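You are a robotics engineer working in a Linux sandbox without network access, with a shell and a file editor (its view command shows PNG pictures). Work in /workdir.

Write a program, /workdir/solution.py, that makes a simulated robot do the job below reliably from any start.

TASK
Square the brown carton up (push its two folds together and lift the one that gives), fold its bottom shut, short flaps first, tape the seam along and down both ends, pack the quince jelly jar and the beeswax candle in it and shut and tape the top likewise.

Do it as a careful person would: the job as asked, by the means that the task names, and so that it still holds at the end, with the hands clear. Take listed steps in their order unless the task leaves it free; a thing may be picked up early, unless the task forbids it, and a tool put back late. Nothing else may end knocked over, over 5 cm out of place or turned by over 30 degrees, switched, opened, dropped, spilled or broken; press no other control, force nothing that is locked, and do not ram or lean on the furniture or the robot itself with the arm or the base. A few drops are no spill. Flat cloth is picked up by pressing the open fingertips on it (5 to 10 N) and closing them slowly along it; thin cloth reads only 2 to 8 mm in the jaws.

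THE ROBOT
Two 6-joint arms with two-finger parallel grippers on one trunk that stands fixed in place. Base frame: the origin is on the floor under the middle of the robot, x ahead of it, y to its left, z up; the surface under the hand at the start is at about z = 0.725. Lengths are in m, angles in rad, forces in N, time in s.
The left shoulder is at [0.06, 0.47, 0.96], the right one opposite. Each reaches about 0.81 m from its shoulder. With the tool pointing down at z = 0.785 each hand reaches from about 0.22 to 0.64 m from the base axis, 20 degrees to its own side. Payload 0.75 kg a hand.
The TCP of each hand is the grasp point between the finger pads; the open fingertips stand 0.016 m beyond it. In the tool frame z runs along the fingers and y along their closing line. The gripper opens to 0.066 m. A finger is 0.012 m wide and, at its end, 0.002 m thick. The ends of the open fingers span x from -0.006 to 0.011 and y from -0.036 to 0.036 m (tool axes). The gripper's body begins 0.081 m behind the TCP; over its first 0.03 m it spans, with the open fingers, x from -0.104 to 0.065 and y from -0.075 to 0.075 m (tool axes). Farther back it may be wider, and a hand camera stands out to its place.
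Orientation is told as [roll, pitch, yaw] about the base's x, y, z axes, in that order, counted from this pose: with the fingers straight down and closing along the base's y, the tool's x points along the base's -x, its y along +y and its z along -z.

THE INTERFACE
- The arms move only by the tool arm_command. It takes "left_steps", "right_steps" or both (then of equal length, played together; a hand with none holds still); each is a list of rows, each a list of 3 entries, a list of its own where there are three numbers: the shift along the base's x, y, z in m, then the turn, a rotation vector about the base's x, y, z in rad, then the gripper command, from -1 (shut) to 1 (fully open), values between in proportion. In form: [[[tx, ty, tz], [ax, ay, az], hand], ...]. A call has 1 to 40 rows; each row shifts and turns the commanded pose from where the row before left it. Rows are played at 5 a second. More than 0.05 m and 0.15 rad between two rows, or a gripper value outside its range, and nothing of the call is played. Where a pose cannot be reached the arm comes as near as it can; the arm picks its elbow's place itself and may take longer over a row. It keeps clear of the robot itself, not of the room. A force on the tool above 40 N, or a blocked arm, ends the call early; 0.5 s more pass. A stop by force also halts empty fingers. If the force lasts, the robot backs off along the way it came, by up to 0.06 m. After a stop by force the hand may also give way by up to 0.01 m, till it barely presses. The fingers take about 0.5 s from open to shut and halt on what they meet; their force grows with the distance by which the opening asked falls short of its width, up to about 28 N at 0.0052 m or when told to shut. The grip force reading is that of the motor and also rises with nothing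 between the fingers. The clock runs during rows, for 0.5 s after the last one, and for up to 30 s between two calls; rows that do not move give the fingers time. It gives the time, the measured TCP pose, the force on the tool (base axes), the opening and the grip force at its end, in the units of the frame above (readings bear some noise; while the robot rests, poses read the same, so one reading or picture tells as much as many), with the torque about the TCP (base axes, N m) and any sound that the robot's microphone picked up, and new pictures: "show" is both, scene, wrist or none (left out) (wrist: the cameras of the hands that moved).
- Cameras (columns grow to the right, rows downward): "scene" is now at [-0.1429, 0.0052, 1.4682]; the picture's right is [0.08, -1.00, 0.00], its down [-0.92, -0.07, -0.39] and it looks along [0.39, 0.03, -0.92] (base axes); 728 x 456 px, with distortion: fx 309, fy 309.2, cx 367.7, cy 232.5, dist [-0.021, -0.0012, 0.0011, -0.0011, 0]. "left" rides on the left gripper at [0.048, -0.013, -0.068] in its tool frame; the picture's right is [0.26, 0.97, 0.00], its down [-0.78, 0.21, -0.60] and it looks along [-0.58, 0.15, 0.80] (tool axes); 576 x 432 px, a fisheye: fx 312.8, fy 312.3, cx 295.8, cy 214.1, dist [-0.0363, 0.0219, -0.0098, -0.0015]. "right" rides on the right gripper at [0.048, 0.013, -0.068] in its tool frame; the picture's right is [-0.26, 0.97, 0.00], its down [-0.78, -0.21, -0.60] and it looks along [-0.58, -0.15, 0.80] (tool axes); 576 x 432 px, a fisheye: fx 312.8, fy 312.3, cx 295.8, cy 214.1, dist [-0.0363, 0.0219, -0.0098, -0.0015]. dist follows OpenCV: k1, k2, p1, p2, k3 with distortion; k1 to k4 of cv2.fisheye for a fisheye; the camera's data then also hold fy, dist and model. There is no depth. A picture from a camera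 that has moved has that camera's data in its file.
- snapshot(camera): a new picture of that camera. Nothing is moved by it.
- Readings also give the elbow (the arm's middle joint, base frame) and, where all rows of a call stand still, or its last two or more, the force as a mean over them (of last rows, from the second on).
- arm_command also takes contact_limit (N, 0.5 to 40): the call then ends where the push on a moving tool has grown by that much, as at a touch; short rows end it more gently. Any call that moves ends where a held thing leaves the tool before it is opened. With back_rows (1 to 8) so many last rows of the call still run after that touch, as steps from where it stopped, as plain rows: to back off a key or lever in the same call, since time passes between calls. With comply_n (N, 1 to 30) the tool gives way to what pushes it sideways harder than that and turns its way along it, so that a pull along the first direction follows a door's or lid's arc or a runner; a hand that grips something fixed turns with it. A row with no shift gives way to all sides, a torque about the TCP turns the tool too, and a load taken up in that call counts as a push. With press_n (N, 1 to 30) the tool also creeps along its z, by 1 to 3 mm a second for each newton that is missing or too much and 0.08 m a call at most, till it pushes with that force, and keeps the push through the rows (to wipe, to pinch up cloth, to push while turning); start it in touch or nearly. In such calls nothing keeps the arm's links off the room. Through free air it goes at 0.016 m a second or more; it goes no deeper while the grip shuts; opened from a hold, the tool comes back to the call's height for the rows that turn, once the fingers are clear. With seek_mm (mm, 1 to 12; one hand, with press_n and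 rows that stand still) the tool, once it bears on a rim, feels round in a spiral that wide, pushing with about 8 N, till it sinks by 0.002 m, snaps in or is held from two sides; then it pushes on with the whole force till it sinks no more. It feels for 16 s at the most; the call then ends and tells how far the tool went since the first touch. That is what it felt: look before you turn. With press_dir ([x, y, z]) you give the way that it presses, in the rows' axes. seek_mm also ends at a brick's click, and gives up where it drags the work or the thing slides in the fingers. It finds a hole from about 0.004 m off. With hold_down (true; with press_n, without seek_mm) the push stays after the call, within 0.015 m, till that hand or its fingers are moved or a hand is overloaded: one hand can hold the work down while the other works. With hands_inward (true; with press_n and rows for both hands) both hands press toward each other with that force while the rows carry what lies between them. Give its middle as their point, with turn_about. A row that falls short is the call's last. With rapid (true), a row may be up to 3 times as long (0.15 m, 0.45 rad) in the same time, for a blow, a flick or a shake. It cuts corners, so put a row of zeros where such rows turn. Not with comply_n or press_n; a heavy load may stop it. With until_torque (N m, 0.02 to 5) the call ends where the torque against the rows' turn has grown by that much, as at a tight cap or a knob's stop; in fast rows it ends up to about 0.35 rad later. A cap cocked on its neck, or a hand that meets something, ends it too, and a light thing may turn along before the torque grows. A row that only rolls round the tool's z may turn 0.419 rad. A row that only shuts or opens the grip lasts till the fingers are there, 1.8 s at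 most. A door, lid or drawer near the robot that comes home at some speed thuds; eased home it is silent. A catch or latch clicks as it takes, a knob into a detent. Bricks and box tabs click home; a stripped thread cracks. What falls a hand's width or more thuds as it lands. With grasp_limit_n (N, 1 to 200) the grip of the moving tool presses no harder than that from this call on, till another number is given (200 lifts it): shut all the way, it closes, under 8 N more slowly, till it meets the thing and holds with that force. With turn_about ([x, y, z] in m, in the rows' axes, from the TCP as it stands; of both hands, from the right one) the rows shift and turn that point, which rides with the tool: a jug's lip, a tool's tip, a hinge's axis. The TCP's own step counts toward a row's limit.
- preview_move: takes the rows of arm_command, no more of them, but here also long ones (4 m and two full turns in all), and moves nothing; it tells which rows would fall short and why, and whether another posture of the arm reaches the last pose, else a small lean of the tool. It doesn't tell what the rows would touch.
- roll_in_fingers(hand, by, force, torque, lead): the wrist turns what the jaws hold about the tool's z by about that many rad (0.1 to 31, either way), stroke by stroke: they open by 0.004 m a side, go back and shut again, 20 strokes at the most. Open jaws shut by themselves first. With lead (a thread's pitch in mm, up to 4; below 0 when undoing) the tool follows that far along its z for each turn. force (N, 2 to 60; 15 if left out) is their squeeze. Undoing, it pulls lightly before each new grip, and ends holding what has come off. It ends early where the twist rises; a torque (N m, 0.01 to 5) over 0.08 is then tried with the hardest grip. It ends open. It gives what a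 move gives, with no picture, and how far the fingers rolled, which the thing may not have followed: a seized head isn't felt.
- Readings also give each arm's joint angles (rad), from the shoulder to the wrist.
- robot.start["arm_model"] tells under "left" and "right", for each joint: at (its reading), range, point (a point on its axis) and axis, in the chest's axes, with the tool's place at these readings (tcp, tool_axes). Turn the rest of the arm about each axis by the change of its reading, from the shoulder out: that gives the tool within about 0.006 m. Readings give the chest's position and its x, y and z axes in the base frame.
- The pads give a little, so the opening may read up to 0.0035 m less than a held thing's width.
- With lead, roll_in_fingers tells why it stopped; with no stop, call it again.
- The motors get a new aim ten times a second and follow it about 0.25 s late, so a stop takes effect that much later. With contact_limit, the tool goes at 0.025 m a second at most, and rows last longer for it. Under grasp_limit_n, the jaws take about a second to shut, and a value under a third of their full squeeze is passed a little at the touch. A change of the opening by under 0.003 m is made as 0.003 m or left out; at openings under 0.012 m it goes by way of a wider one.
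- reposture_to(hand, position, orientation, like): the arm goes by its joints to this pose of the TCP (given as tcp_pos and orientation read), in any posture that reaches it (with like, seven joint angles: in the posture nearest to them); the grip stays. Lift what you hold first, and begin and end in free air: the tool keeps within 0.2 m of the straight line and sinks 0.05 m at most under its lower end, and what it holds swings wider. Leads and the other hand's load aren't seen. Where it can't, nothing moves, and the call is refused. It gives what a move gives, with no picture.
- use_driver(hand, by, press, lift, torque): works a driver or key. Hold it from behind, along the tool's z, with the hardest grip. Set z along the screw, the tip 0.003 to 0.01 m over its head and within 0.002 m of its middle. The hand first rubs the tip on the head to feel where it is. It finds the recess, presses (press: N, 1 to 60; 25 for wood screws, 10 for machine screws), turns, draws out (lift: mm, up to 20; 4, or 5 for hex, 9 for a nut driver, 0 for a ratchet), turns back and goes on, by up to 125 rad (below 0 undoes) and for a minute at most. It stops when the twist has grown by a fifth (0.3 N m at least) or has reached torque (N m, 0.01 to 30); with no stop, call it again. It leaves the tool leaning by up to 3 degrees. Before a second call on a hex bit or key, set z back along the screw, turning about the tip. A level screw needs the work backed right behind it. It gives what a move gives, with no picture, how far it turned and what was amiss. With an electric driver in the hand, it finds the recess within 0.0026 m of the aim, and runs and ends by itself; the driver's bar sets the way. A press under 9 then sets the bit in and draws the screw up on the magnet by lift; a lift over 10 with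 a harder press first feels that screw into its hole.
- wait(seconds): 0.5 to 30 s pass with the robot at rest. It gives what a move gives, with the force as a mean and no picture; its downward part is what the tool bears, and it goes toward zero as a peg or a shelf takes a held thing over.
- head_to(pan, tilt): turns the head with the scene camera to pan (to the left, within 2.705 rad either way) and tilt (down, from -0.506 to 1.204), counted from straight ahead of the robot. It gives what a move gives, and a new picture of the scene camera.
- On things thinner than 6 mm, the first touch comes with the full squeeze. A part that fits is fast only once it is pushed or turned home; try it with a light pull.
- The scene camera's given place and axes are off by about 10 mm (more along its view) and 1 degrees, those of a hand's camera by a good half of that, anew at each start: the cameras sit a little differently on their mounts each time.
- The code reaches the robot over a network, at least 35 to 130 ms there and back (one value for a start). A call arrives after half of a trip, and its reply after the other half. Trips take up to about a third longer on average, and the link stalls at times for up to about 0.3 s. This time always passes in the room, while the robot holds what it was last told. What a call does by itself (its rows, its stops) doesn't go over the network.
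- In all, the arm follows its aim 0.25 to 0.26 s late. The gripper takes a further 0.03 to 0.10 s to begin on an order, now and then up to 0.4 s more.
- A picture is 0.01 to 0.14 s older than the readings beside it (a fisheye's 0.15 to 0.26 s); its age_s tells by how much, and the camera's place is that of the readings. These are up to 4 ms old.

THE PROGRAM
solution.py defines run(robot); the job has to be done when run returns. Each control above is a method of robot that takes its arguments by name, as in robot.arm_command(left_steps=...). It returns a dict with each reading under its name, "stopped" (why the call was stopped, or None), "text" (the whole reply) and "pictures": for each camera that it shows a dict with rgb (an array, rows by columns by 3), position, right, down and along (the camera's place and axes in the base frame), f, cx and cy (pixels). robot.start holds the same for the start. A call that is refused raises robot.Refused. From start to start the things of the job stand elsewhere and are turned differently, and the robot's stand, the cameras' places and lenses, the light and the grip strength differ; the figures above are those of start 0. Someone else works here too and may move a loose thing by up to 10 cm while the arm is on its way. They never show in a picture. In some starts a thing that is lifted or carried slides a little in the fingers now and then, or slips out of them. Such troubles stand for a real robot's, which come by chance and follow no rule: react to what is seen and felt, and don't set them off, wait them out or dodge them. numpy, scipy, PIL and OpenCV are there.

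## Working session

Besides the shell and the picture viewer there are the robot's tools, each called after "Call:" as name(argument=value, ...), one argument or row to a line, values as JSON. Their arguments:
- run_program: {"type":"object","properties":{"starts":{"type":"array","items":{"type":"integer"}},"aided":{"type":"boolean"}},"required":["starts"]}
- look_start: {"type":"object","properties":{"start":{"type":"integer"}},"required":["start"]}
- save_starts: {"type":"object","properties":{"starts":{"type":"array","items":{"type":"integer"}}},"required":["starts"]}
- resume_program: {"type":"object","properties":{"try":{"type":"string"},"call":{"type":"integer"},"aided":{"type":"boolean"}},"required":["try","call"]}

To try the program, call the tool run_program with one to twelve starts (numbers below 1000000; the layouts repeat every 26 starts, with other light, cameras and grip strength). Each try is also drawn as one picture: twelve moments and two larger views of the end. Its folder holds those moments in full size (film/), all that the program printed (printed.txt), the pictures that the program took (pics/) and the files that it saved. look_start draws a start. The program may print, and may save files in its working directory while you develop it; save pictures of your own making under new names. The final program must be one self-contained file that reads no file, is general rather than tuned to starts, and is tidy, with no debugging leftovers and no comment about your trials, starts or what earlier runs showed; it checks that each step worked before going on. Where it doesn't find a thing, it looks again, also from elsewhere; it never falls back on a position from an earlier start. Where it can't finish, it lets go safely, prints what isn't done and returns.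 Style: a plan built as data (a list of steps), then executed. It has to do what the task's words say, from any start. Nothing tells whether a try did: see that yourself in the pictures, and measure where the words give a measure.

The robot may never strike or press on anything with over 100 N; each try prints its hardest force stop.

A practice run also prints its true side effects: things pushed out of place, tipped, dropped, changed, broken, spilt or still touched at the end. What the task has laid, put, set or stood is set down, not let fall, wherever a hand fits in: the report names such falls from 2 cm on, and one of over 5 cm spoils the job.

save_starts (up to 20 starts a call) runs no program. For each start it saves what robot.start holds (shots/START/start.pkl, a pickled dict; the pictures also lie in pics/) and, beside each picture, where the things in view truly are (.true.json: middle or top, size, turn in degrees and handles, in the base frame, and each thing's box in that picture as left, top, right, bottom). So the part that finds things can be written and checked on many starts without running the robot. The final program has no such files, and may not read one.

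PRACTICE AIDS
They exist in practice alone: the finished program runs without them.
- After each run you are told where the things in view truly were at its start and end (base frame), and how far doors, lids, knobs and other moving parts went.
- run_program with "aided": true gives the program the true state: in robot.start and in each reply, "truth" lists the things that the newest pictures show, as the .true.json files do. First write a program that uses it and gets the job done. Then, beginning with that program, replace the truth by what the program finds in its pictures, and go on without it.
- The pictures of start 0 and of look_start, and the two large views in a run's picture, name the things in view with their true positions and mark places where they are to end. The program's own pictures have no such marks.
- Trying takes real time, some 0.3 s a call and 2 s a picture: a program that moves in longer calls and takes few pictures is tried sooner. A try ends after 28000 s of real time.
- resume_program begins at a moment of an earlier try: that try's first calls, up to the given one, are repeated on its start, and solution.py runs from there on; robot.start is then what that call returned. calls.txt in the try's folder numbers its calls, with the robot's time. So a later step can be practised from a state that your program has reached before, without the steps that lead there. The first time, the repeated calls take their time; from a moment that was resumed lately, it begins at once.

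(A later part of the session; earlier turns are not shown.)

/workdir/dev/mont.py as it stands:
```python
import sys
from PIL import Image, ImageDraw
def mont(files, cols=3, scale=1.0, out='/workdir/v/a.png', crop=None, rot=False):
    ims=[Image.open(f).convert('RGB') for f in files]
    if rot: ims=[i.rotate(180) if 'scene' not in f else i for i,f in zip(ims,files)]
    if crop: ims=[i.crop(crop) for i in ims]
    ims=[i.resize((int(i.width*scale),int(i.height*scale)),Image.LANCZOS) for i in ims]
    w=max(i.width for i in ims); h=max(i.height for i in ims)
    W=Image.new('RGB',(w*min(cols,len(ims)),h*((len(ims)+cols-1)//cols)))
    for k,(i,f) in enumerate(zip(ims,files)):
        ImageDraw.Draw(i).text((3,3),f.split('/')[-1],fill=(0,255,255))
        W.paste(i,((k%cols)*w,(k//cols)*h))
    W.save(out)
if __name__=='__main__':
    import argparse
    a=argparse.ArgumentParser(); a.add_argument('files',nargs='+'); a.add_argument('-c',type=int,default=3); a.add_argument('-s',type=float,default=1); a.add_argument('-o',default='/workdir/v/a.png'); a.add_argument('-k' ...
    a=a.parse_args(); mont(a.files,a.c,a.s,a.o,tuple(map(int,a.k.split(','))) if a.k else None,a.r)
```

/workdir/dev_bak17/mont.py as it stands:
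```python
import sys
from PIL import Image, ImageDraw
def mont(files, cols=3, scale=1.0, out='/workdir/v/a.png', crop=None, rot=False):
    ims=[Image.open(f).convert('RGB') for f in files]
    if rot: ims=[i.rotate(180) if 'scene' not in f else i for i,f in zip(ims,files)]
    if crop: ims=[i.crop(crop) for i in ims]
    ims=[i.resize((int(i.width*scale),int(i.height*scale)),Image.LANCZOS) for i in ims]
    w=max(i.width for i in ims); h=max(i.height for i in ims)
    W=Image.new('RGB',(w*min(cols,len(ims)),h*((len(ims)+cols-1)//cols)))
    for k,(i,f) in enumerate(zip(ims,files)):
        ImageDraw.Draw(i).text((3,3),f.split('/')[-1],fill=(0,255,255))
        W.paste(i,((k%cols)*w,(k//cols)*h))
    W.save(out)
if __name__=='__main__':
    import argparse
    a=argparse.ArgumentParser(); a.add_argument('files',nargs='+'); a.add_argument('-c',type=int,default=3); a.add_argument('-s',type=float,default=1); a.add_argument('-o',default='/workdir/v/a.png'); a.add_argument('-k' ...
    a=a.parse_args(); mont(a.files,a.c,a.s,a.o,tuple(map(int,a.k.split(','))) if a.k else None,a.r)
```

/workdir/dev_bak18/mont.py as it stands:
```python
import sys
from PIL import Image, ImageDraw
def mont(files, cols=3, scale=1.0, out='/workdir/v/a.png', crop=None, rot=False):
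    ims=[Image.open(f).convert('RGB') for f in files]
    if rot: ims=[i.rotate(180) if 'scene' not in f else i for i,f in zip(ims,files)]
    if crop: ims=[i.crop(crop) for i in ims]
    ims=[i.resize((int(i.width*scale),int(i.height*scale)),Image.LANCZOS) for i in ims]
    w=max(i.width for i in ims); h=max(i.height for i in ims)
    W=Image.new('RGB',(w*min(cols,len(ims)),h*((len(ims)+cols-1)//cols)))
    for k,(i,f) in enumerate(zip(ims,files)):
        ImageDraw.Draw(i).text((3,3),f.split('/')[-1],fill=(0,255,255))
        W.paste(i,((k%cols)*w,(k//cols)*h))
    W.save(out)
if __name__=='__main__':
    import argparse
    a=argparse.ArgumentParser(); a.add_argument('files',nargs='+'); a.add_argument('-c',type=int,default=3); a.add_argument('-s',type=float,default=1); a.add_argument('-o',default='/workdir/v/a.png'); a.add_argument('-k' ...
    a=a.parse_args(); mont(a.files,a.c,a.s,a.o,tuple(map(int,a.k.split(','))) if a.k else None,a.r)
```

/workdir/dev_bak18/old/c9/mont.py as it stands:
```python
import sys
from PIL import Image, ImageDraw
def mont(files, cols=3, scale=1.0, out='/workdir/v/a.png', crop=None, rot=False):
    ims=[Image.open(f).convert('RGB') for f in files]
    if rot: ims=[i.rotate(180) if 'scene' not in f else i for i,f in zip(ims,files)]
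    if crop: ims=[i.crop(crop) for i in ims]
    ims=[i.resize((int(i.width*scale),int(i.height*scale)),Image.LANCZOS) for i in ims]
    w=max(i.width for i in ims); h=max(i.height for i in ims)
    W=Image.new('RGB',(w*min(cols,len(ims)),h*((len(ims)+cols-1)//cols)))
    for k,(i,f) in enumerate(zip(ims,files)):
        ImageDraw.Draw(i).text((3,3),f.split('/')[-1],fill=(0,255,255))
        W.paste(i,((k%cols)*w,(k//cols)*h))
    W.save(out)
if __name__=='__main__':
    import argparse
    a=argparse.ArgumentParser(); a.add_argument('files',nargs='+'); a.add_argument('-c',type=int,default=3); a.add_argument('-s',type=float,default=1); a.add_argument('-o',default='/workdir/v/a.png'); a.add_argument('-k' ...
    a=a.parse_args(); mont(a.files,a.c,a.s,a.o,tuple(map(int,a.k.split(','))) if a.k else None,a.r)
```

Call:
resume_program(
  try="111_start57",
  call=574,
)

```text
start 57: the program ran to its end; ended at 992 s after 12 calls; force stops 0; side effects: none; picture: runs/118_start57/film.png
truly, at the start (base frame, m): brown carton middle [0.341, 0.059, 0.727], turned -75.0 degrees; quince jelly jar middle [0.444, 0.301, 0.763], turned -76.0 degrees; brown carton inside top [0.298, 0.047, 0.793], turned -75.0 degrees; beeswax candle middle [0.356, 0.28, 0.76], turned 14.0 degrees; gift tray middle [0.4, 0.29, 0.732], turned -76.0 degrees; brown carton back bottom flap middle [0.294, -0.088, 0.735], turned to 0.0 degrees (shut 90.0, open 0.0); brown carton back wall middle [0.375, -0.066, 0.735], turned to 178.0 degrees (shut 90.0, open 0.0); brown carton front bottom flap middle [0.26, 0.037, 0.727], turned to 0.0 degrees (shut 90.0, open 0.0); brown carton left bottom flap middle [0.255, 0.072, 0.733], turned to 0.0 degrees (shut 90.0, open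 0.0); brown carton left wall middle [0.332, 0.093, 0.733], turned to 2.0 degrees (shut 90.0, open 0.0); brown carton back top flap middle [0.456, -0.045, 0.735], turned to 0.0 degrees (shut 90.0, open 0.0); brown carton front top flap middle [0.422, 0.081, 0.727], turned to 0.0 degrees (shut 90.0, open 0.0); brown carton left top flap middle [0.409, 0.114, 0.733], turned to 0.0 degrees (shut 90.0, open 0.0)
truly, at the end (base frame, m): brown carton middle [0.459, -0.008, 0.777], turned -38.0 degrees; brown carton right wall middle [0.5, -0.126, 0.777], turned to 87.1 degrees (shut 90.0, open 0.0); brown carton left wall middle [0.341, 0.001, 0.777], turned to 87.1 degrees (shut 90.0, open 0.0); brown carton right top flap middle [0.474, -0.107, 0.817], turned to 102.9 degrees (shut 90.0, open 0.0); brown carton left top flap middle [0.366, -0.018, 0.814], turned to 108.0 degrees (shut 90.0, open 0.0); brown carton back top flap middle [0.402, -0.091, 0.828], turned to 90.6 degrees (shut 90.0, open 0.0); brown carton front top flap middle [0.439, -0.034, 0.828], turned to 90.9 degrees (shut 90.0, open 0.0); brown carton back wall middle [0.381, -0.117, 0.777], turned to 92.9 degrees (shut 90.0, open 0.0); gift tray middle [0.4, 0.291, 0.732], turned -76.0 degrees; green tape gun middle [0.36, -0.38, 0.754], turned -2.0 degrees; carton leaflet middle [0.76, 0.068, 0.858], turned -78.0 degrees
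truly, parts that move: brown carton back bottom flap turns from 90 (shut) to 0 (open) degrees: 0 at the start, -1.5 to 90.8 on the way, 90.2 at the end; brown carton back wall turns from 90 (shut) to 0 (open) degrees: 178 at the start, 57.7 to 178 on the way, 92.9 at the end; brown carton front bottom flap turns from 90 (shut) to 0 (open) degrees: 0 at the start, -1.5 to 90.8 on the way, 90 at the end; brown carton left bottom flap turns from 90 (shut) to 0 (open) degrees: 0 at the start, -1.3 to 172 on the way, 100.1 at the end; brown carton left wall turns from 90 (shut) to 0 (open) degrees: 2 at the start, 2 to 122.3 on the way, 87.1 at the end; brown carton back top flap turns from 90 (shut) to 0 (open) degrees: 0 at the start, -1.4 to 90.8 on the way, 90.6 at the end; brown carton front top flap turns from 90 (shut) to 0 (open) degrees: 0 at the start, -7.8 to 91 on the way, 90.9 at the end; brown carton left top flap turns from 90 (shut) to 0 (open) degrees: 0 at the start, -1.9 to 172 on the way, 108 at the end
```

```bash
cd /workdir; cp final_111.py solution.py; cmp solution.py runs/111_start51/solution.py && echo restored
```

```text
restored
```

```bash
cd /workdir; cp dev/inspect_build.py solution.py
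```

```text
(no output)
```

Call:
resume_program(
  try="111_start58",
  call=582,
)

```text
start 58: the program ran to its end; ended at 1001 s after 11 calls; force stops 0; side effects: none; picture: runs/119_start58/film.png
truly, at the start (base frame, m): brown carton middle [0.403, 0.039, 0.727], turned -118.0 degrees; quince jelly jar middle [0.442, 0.322, 0.763], turned -76.0 degrees; brown carton inside top [0.363, 0.06, 0.793], turned -118.0 degrees; beeswax candle middle [0.354, 0.301, 0.76], turned 14.0 degrees; brown carton back bottom flap middle [0.268, -0.037, 0.735], turned to 0.0 degrees (shut 90.0, open 0.0); brown carton back wall middle [0.343, -0.076, 0.735], turned to 178.0 degrees (shut 90.0, open 0.0); brown carton front bottom flap middle [0.329, 0.078, 0.727], turned to 0.0 degrees (shut 90.0, open 0.0); brown carton left bottom flap middle [0.348, 0.108, 0.733], turned to 0.0 degrees (shut 90.0, open 0.0); brown carton left wall middle [0.419, 0.071, 0.733], turned to 2.0 degrees (shut 90.0, open 0.0); brown carton back top flap middle [0.417, -0.115, 0.735], turned to 0.0 degrees (shut 90.0, open 0.0); brown carton front top flap middle [0.477, 0.0, 0.727], turned to 0.0 degrees (shut 90.0, open 0.0); brown carton left top flap middle [0.49, 0.033, 0.733], turned to 0.0 degrees (shut 90.0, open 0.0); gift tray middle [0.398, 0.311, 0.732], turned -76.0 degrees; green tape gun middle [0.375, -0.339, 0.754], turned 4.0 degrees
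truly, at the end (base frame, m): brown carton middle [0.461, 0.002, 0.777], turned -39.0 degrees; brown carton right wall middle [0.501, -0.116, 0.777], turned to 87.0 degrees (shut 90.0, open 0.0); brown carton left wall middle [0.343, 0.013, 0.777], turned to 87.0 degrees (shut 90.0, open 0.0); brown carton right top flap middle [0.475, -0.097, 0.817], turned to 103.2 degrees (shut 90.0, open 0.0); brown carton left top flap middle [0.369, -0.006, 0.816], turned to 103.4 degrees (shut 90.0, open 0.0); brown carton back top flap middle [0.403, -0.08, 0.828], turned to 90.6 degrees (shut 90.0, open 0.0); brown carton front top flap middle [0.44, -0.023, 0.828], turned to 90.8 degrees (shut 90.0, open 0.0); brown carton back wall middle [0.382, -0.105, 0.777], turned to 93.0 degrees (shut 90.0, open 0.0); green tape gun middle [0.379, -0.345, 0.754], turned 2.0 degrees; carton leaflet middle [0.758, 0.024, 0.858], turned -91.0 degrees; gift tray middle [0.398, 0.311, 0.732], turned -76.0 degrees
truly, parts that move: brown carton back bottom flap turns from 90 (shut) to 0 (open) degrees: 0 at the start, -1.5 to 90.8 on the way, 90.2 at the end; brown carton back wall turns from 90 (shut) to 0 (open) degrees: 178 at the start, 57.5 to 178 on the way, 93 at the end; brown carton front bottom flap turns from 90 (shut) to 0 (open) degrees: 0 at the start, -1.5 to 90.8 on the way, 90 at the end; brown carton left bottom flap turns from 90 (shut) to 0 (open) degrees: 0 at the start, 0 to 172 on the way, 100.6 at the end; brown carton left wall turns from 90 (shut) to 0 (open) degrees: 2 at the start, 2 to 122.5 on the way, 87 at the end; brown carton back top flap turns from 90 (shut) to 0 (open) degrees: 0 at the start, -0.4 to 90.8 on the way, 90.6 at the end; brown carton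 front top flap turns from 90 (shut) to 0 (open) degrees: 0 at the start, -8.4 to 90.8 on the way, 90.8 at the end; brown carton left top flap turns from 90 (shut) to 0 (open) degrees: 0 at the start, 0 to 172 on the way, 103.4 at the end
```

Call:
resume_program(
  try="111_start59",
  call=570,
)

```text
start 59: the program ran to its end; ended at 978 s after 11 calls; force stops 0; side effects: none; picture: runs/120_start59/film.png
truly, at the start (base frame, m): brown carton middle [0.4, 0.05, 0.727], turned -94.0 degrees; quince jelly jar middle [0.427, 0.293, 0.763], turned -106.0 degrees; brown carton inside top [0.355, 0.053, 0.793], turned -94.0 degrees; beeswax candle middle [0.341, 0.319, 0.76], turned -16.0 degrees; brown carton back bottom flap middle [0.307, -0.074, 0.735], turned to 0.0 degrees (shut 90.0, open 0.0); gift tray middle [0.384, 0.306, 0.732], turned -106.0 degrees; brown carton front bottom flap middle [0.316, 0.056, 0.727], turned to 0.0 degrees (shut 90.0, open 0.0); brown carton back wall middle [0.391, -0.079, 0.735], turned to 178.0 degrees (shut 90.0, open 0.0); brown carton left bottom flap middle [0.322, 0.091, 0.733], turned to 0.0 degrees (shut 90.0, open 0.0); brown carton left wall middle [0.402, 0.085, 0.733], turned to 2.0 degrees (shut 90.0, open 0.0); brown carton back top flap middle [0.475, -0.085, 0.735], turned to 0.0 degrees (shut 90.0, open 0.0); brown carton front top flap middle [0.483, 0.045, 0.727], turned to 0.0 degrees (shut 90.0, open 0.0); brown carton left top flap middle [0.482, 0.08, 0.733], turned to 0.0 degrees (shut 90.0, open 0.0)
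truly, at the end (base frame, m): brown carton middle [0.466, 0.007, 0.777], turned -36.0 degrees; brown carton right wall middle [0.512, -0.109, 0.777], turned to 87.0 degrees (shut 90.0, open 0.0); brown carton left wall middle [0.347, 0.011, 0.777], turned to 87.0 degrees (shut 90.0, open 0.0); brown carton right top flap middle [0.485, -0.091, 0.816], turned to 103.5 degrees (shut 90.0, open 0.0); brown carton left top flap middle [0.374, -0.007, 0.817], turned to 103.2 degrees (shut 90.0, open 0.0); brown carton back top flap middle [0.412, -0.078, 0.828], turned to 90.5 degrees (shut 90.0, open 0.0); brown carton front top flap middle [0.446, -0.02, 0.828], turned to 90.7 degrees (shut 90.0, open 0.0); brown carton back wall middle [0.393, -0.105, 0.777], turned to 93.0 degrees (shut 90.0, open 0.0); carton leaflet middle [0.734, 0.05, 0.858], turned -85.0 degrees; gift tray middle [0.384, 0.306, 0.732], turned -106.0 degrees; green tape gun middle [0.343, -0.388, 0.754], turned -3.0 degrees
truly, parts that move: brown carton back bottom flap turns from 90 (shut) to 0 (open) degrees: 0 at the start, -1.3 to 91.1 on the way, 90.4 at the end; brown carton front bottom flap turns from 90 (shut) to 0 (open) degrees: 0 at the start, -1.5 to 91.2 on the way, 90.3 at the end; brown carton back wall turns from 90 (shut) to 0 (open) degrees: 178 at the start, 56.9 to 178 on the way, 93 at the end; brown carton left bottom flap turns from 90 (shut) to 0 (open) degrees: 0 at the start, 0 to 172 on the way, 100.8 at the end; brown carton left wall turns from 90 (shut) to 0 (open) degrees: 2 at the start, 2 to 123.1 on the way, 87 at the end; brown carton back top flap turns from 90 (shut) to 0 (open) degrees: 0 at the start, -1.6 to 90.8 on the way, 90.5 at the end; brown carton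 front top flap turns from 90 (shut) to 0 (open) degrees: 0 at the start, -7.5 to 90.8 on the way, 90.7 at the end; brown carton left top flap turns from 90 (shut) to 0 (open) degrees: 0 at the start, -0.1 to 172 on the way, 103.2 at the end
```

Call:
resume_program(
  try="111_start60",
  call=592,
)

```text
start 60: the program ran to its end; ended at 1028 s after 11 calls; force stops 0; side effects: none; picture: runs/121_start60/film.png
truly, at the start (base frame, m): brown carton middle [0.386, 0.057, 0.727], turned -76.0 degrees; quince jelly jar middle [0.441, 0.309, 0.763], turned -73.0 degrees; brown carton inside top [0.343, 0.047, 0.793], turned -76.0 degrees; beeswax candle middle [0.355, 0.283, 0.76], turned 17.0 degrees; brown carton back bottom flap middle [0.336, -0.089, 0.735], turned to 0.0 degrees (shut 90.0, open 0.0); brown carton back wall middle [0.417, -0.069, 0.735], turned to 178.0 degrees (shut 90.0, open 0.0); brown carton front bottom flap middle [0.305, 0.037, 0.727], turned to 0.0 degrees (shut 90.0, open 0.0); brown carton left bottom flap middle [0.3, 0.072, 0.733], turned to 0.0 degrees (shut 90.0, open 0.0); brown carton left wall middle [0.378, 0.091, 0.733], turned to 2.0 degrees (shut 90.0, open 0.0); brown carton back top flap middle [0.499, -0.049, 0.735], turned to 0.0 degrees (shut 90.0, open 0.0); brown carton front top flap middle [0.468, 0.077, 0.727], turned to 0.0 degrees (shut 90.0, open 0.0); brown carton left top flap middle [0.456, 0.11, 0.733], turned to 0.0 degrees (shut 90.0, open 0.0); gift tray middle [0.398, 0.296, 0.732], turned -73.0 degrees; green tape gun middle [0.349, -0.366, 0.754], turned -23.0 degrees; carton leaflet middle [0.732, -0.056, 0.858], turned -88.0 degrees
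truly, at the end (base frame, m): brown carton middle [0.465, 0.002, 0.777], turned -40.0 degrees; brown carton left wall middle [0.346, 0.013, 0.777], turned to 87.0 degrees (shut 90.0, open 0.0); brown carton right wall middle [0.503, -0.116, 0.777], turned to 87.0 degrees (shut 90.0, open 0.0); brown carton left top flap middle [0.372, -0.006, 0.816], turned to 103.9 degrees (shut 90.0, open 0.0); brown carton right top flap middle [0.478, -0.097, 0.817], turned to 103.2 degrees (shut 90.0, open 0.0); carton leaflet middle [0.732, -0.056, 0.858], turned -88.0 degrees; brown carton front top flap middle [0.444, -0.024, 0.828], turned to 90.8 degrees (shut 90.0, open 0.0); brown carton back top flap middle [0.406, -0.079, 0.828], turned to 90.6 degrees (shut 90.0, open 0.0); brown carton back wall middle [0.385, -0.105, 0.777], turned to 93.0 degrees (shut 90.0, open 0.0); gift tray middle [0.398, 0.296, 0.732], turned -73.0 degrees; green tape gun middle [0.348, -0.37, 0.754], turned -24.0 degrees
truly, parts that move: brown carton back bottom flap turns from 90 (shut) to 0 (open) degrees: 0 at the start, 0 to 90.8 on the way, 90.2 at the end; brown carton back wall turns from 90 (shut) to 0 (open) degrees: 178 at the start, 54.7 to 178 on the way, 93 at the end; brown carton front bottom flap turns from 90 (shut) to 0 (open) degrees: 0 at the start, 0 to 90.8 on the way, 90 at the end; brown carton left bottom flap turns from 90 (shut) to 0 (open) degrees: 0 at the start, -0.7 to 172 on the way, 100.4 at the end; brown carton left wall turns from 90 (shut) to 0 (open) degrees: 2 at the start, 2 to 125.3 on the way, 87 at the end; brown carton back top flap turns from 90 (shut) to 0 (open) degrees: 0 at the start, -0.6 to 90.9 on the way, 90.6 at the end; brown carton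 front top flap turns from 90 (shut) to 0 (open) degrees: 0 at the start, -9.1 to 90.8 on the way, 90.8 at the end; brown carton left top flap turns from 90 (shut) to 0 (open) degrees: 0 at the start, -4 to 172 on the way, 103.9 at the end
```

```bash
cd /workdir; cp final_111.py solution.py; cmp solution.py runs/111_start51/solution.py && echo restored; cd dev; ls ../runs/11[6-9]_*/ends.png ../runs/12*/ends.png; python3 mont.py ../runs/11[6-9]_*/ends.png ../runs/12*/ends.png -c 2 -s .75
```

```text
restored
../runs/116_start53/ends.png
../runs/117_start54/ends.png
../runs/118_start57/ends.png
../runs/119_start58/ends.png
../runs/120_start59/ends.png
../runs/121_start60/ends.png
```

View /workdir/v/a.png

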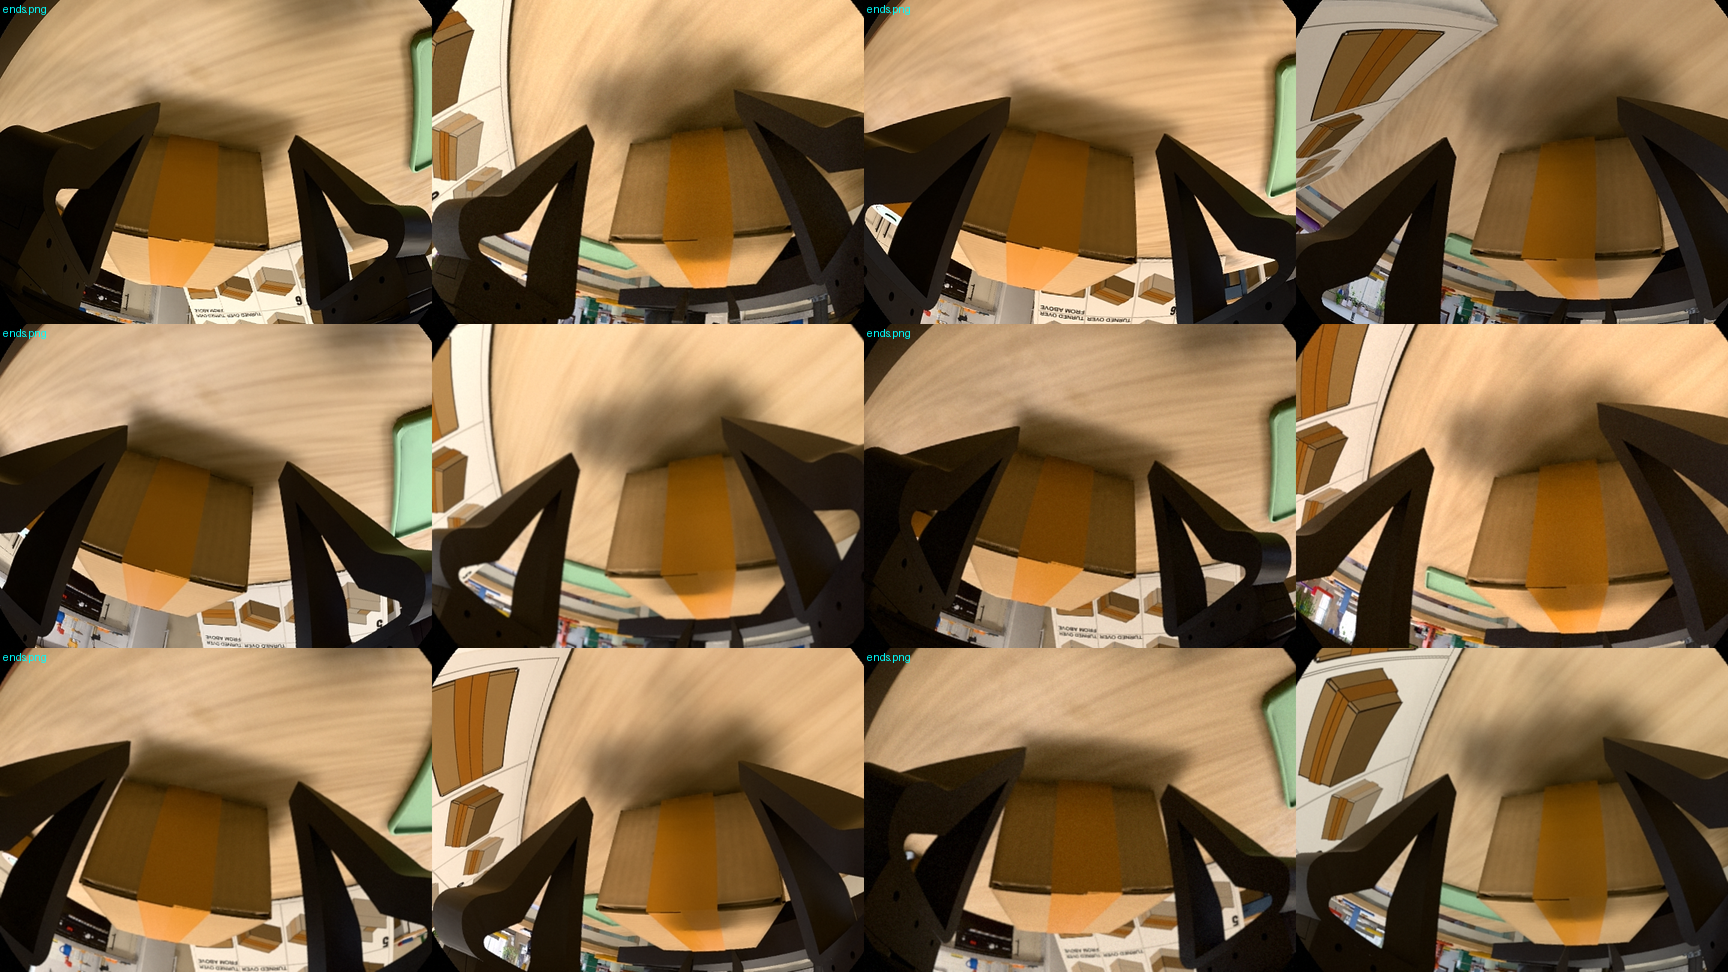

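```bash
cd /workdir; for d in runs/111_*; do cmp solution.py $d/solution.py || echo DIFF $d; done; python3 -c "
import solution; print(len(solution.PLAN), 'steps', callable(solution.run))"; grep -n -E "^(import|from) " solution.py; grep -c -E "#D|MOCK|truth|open\(|pickle|\.save\(" solution.py; grep -n "#" solution.py | cut -c1-170
```

```text
38 steps True
5:from collections import Counter, namedtuple
6:from contextlib import suppress
8:import cv2
9:import numpy as np
10:from scipy.optimize import least_squares
11:from scipy.spatial import cKDTree
12:from scipy.spatial.transform import Rotation as Rot
0
57:ASKEW = np.array([-.33, -.04, 0, 1, 0, 0])  # how the joints are off their readings, for each radian that the forearm is
58:MOST_LAG = .105  # of the first joint behind its aim; with more, the arm counts as blocked
327:# The gun's frame: the origin in its roller, x away from its handle, z up when it lies.
329:# What a thing can lie on, with its axes at no yaw and the height of its Spot.
943:# The roller's push, at first and where the tape does not stick. A harder one on a wall would twist the gun in the hand.
1756:# back: how many steps before it the work is taken up again, if the step fails.
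```

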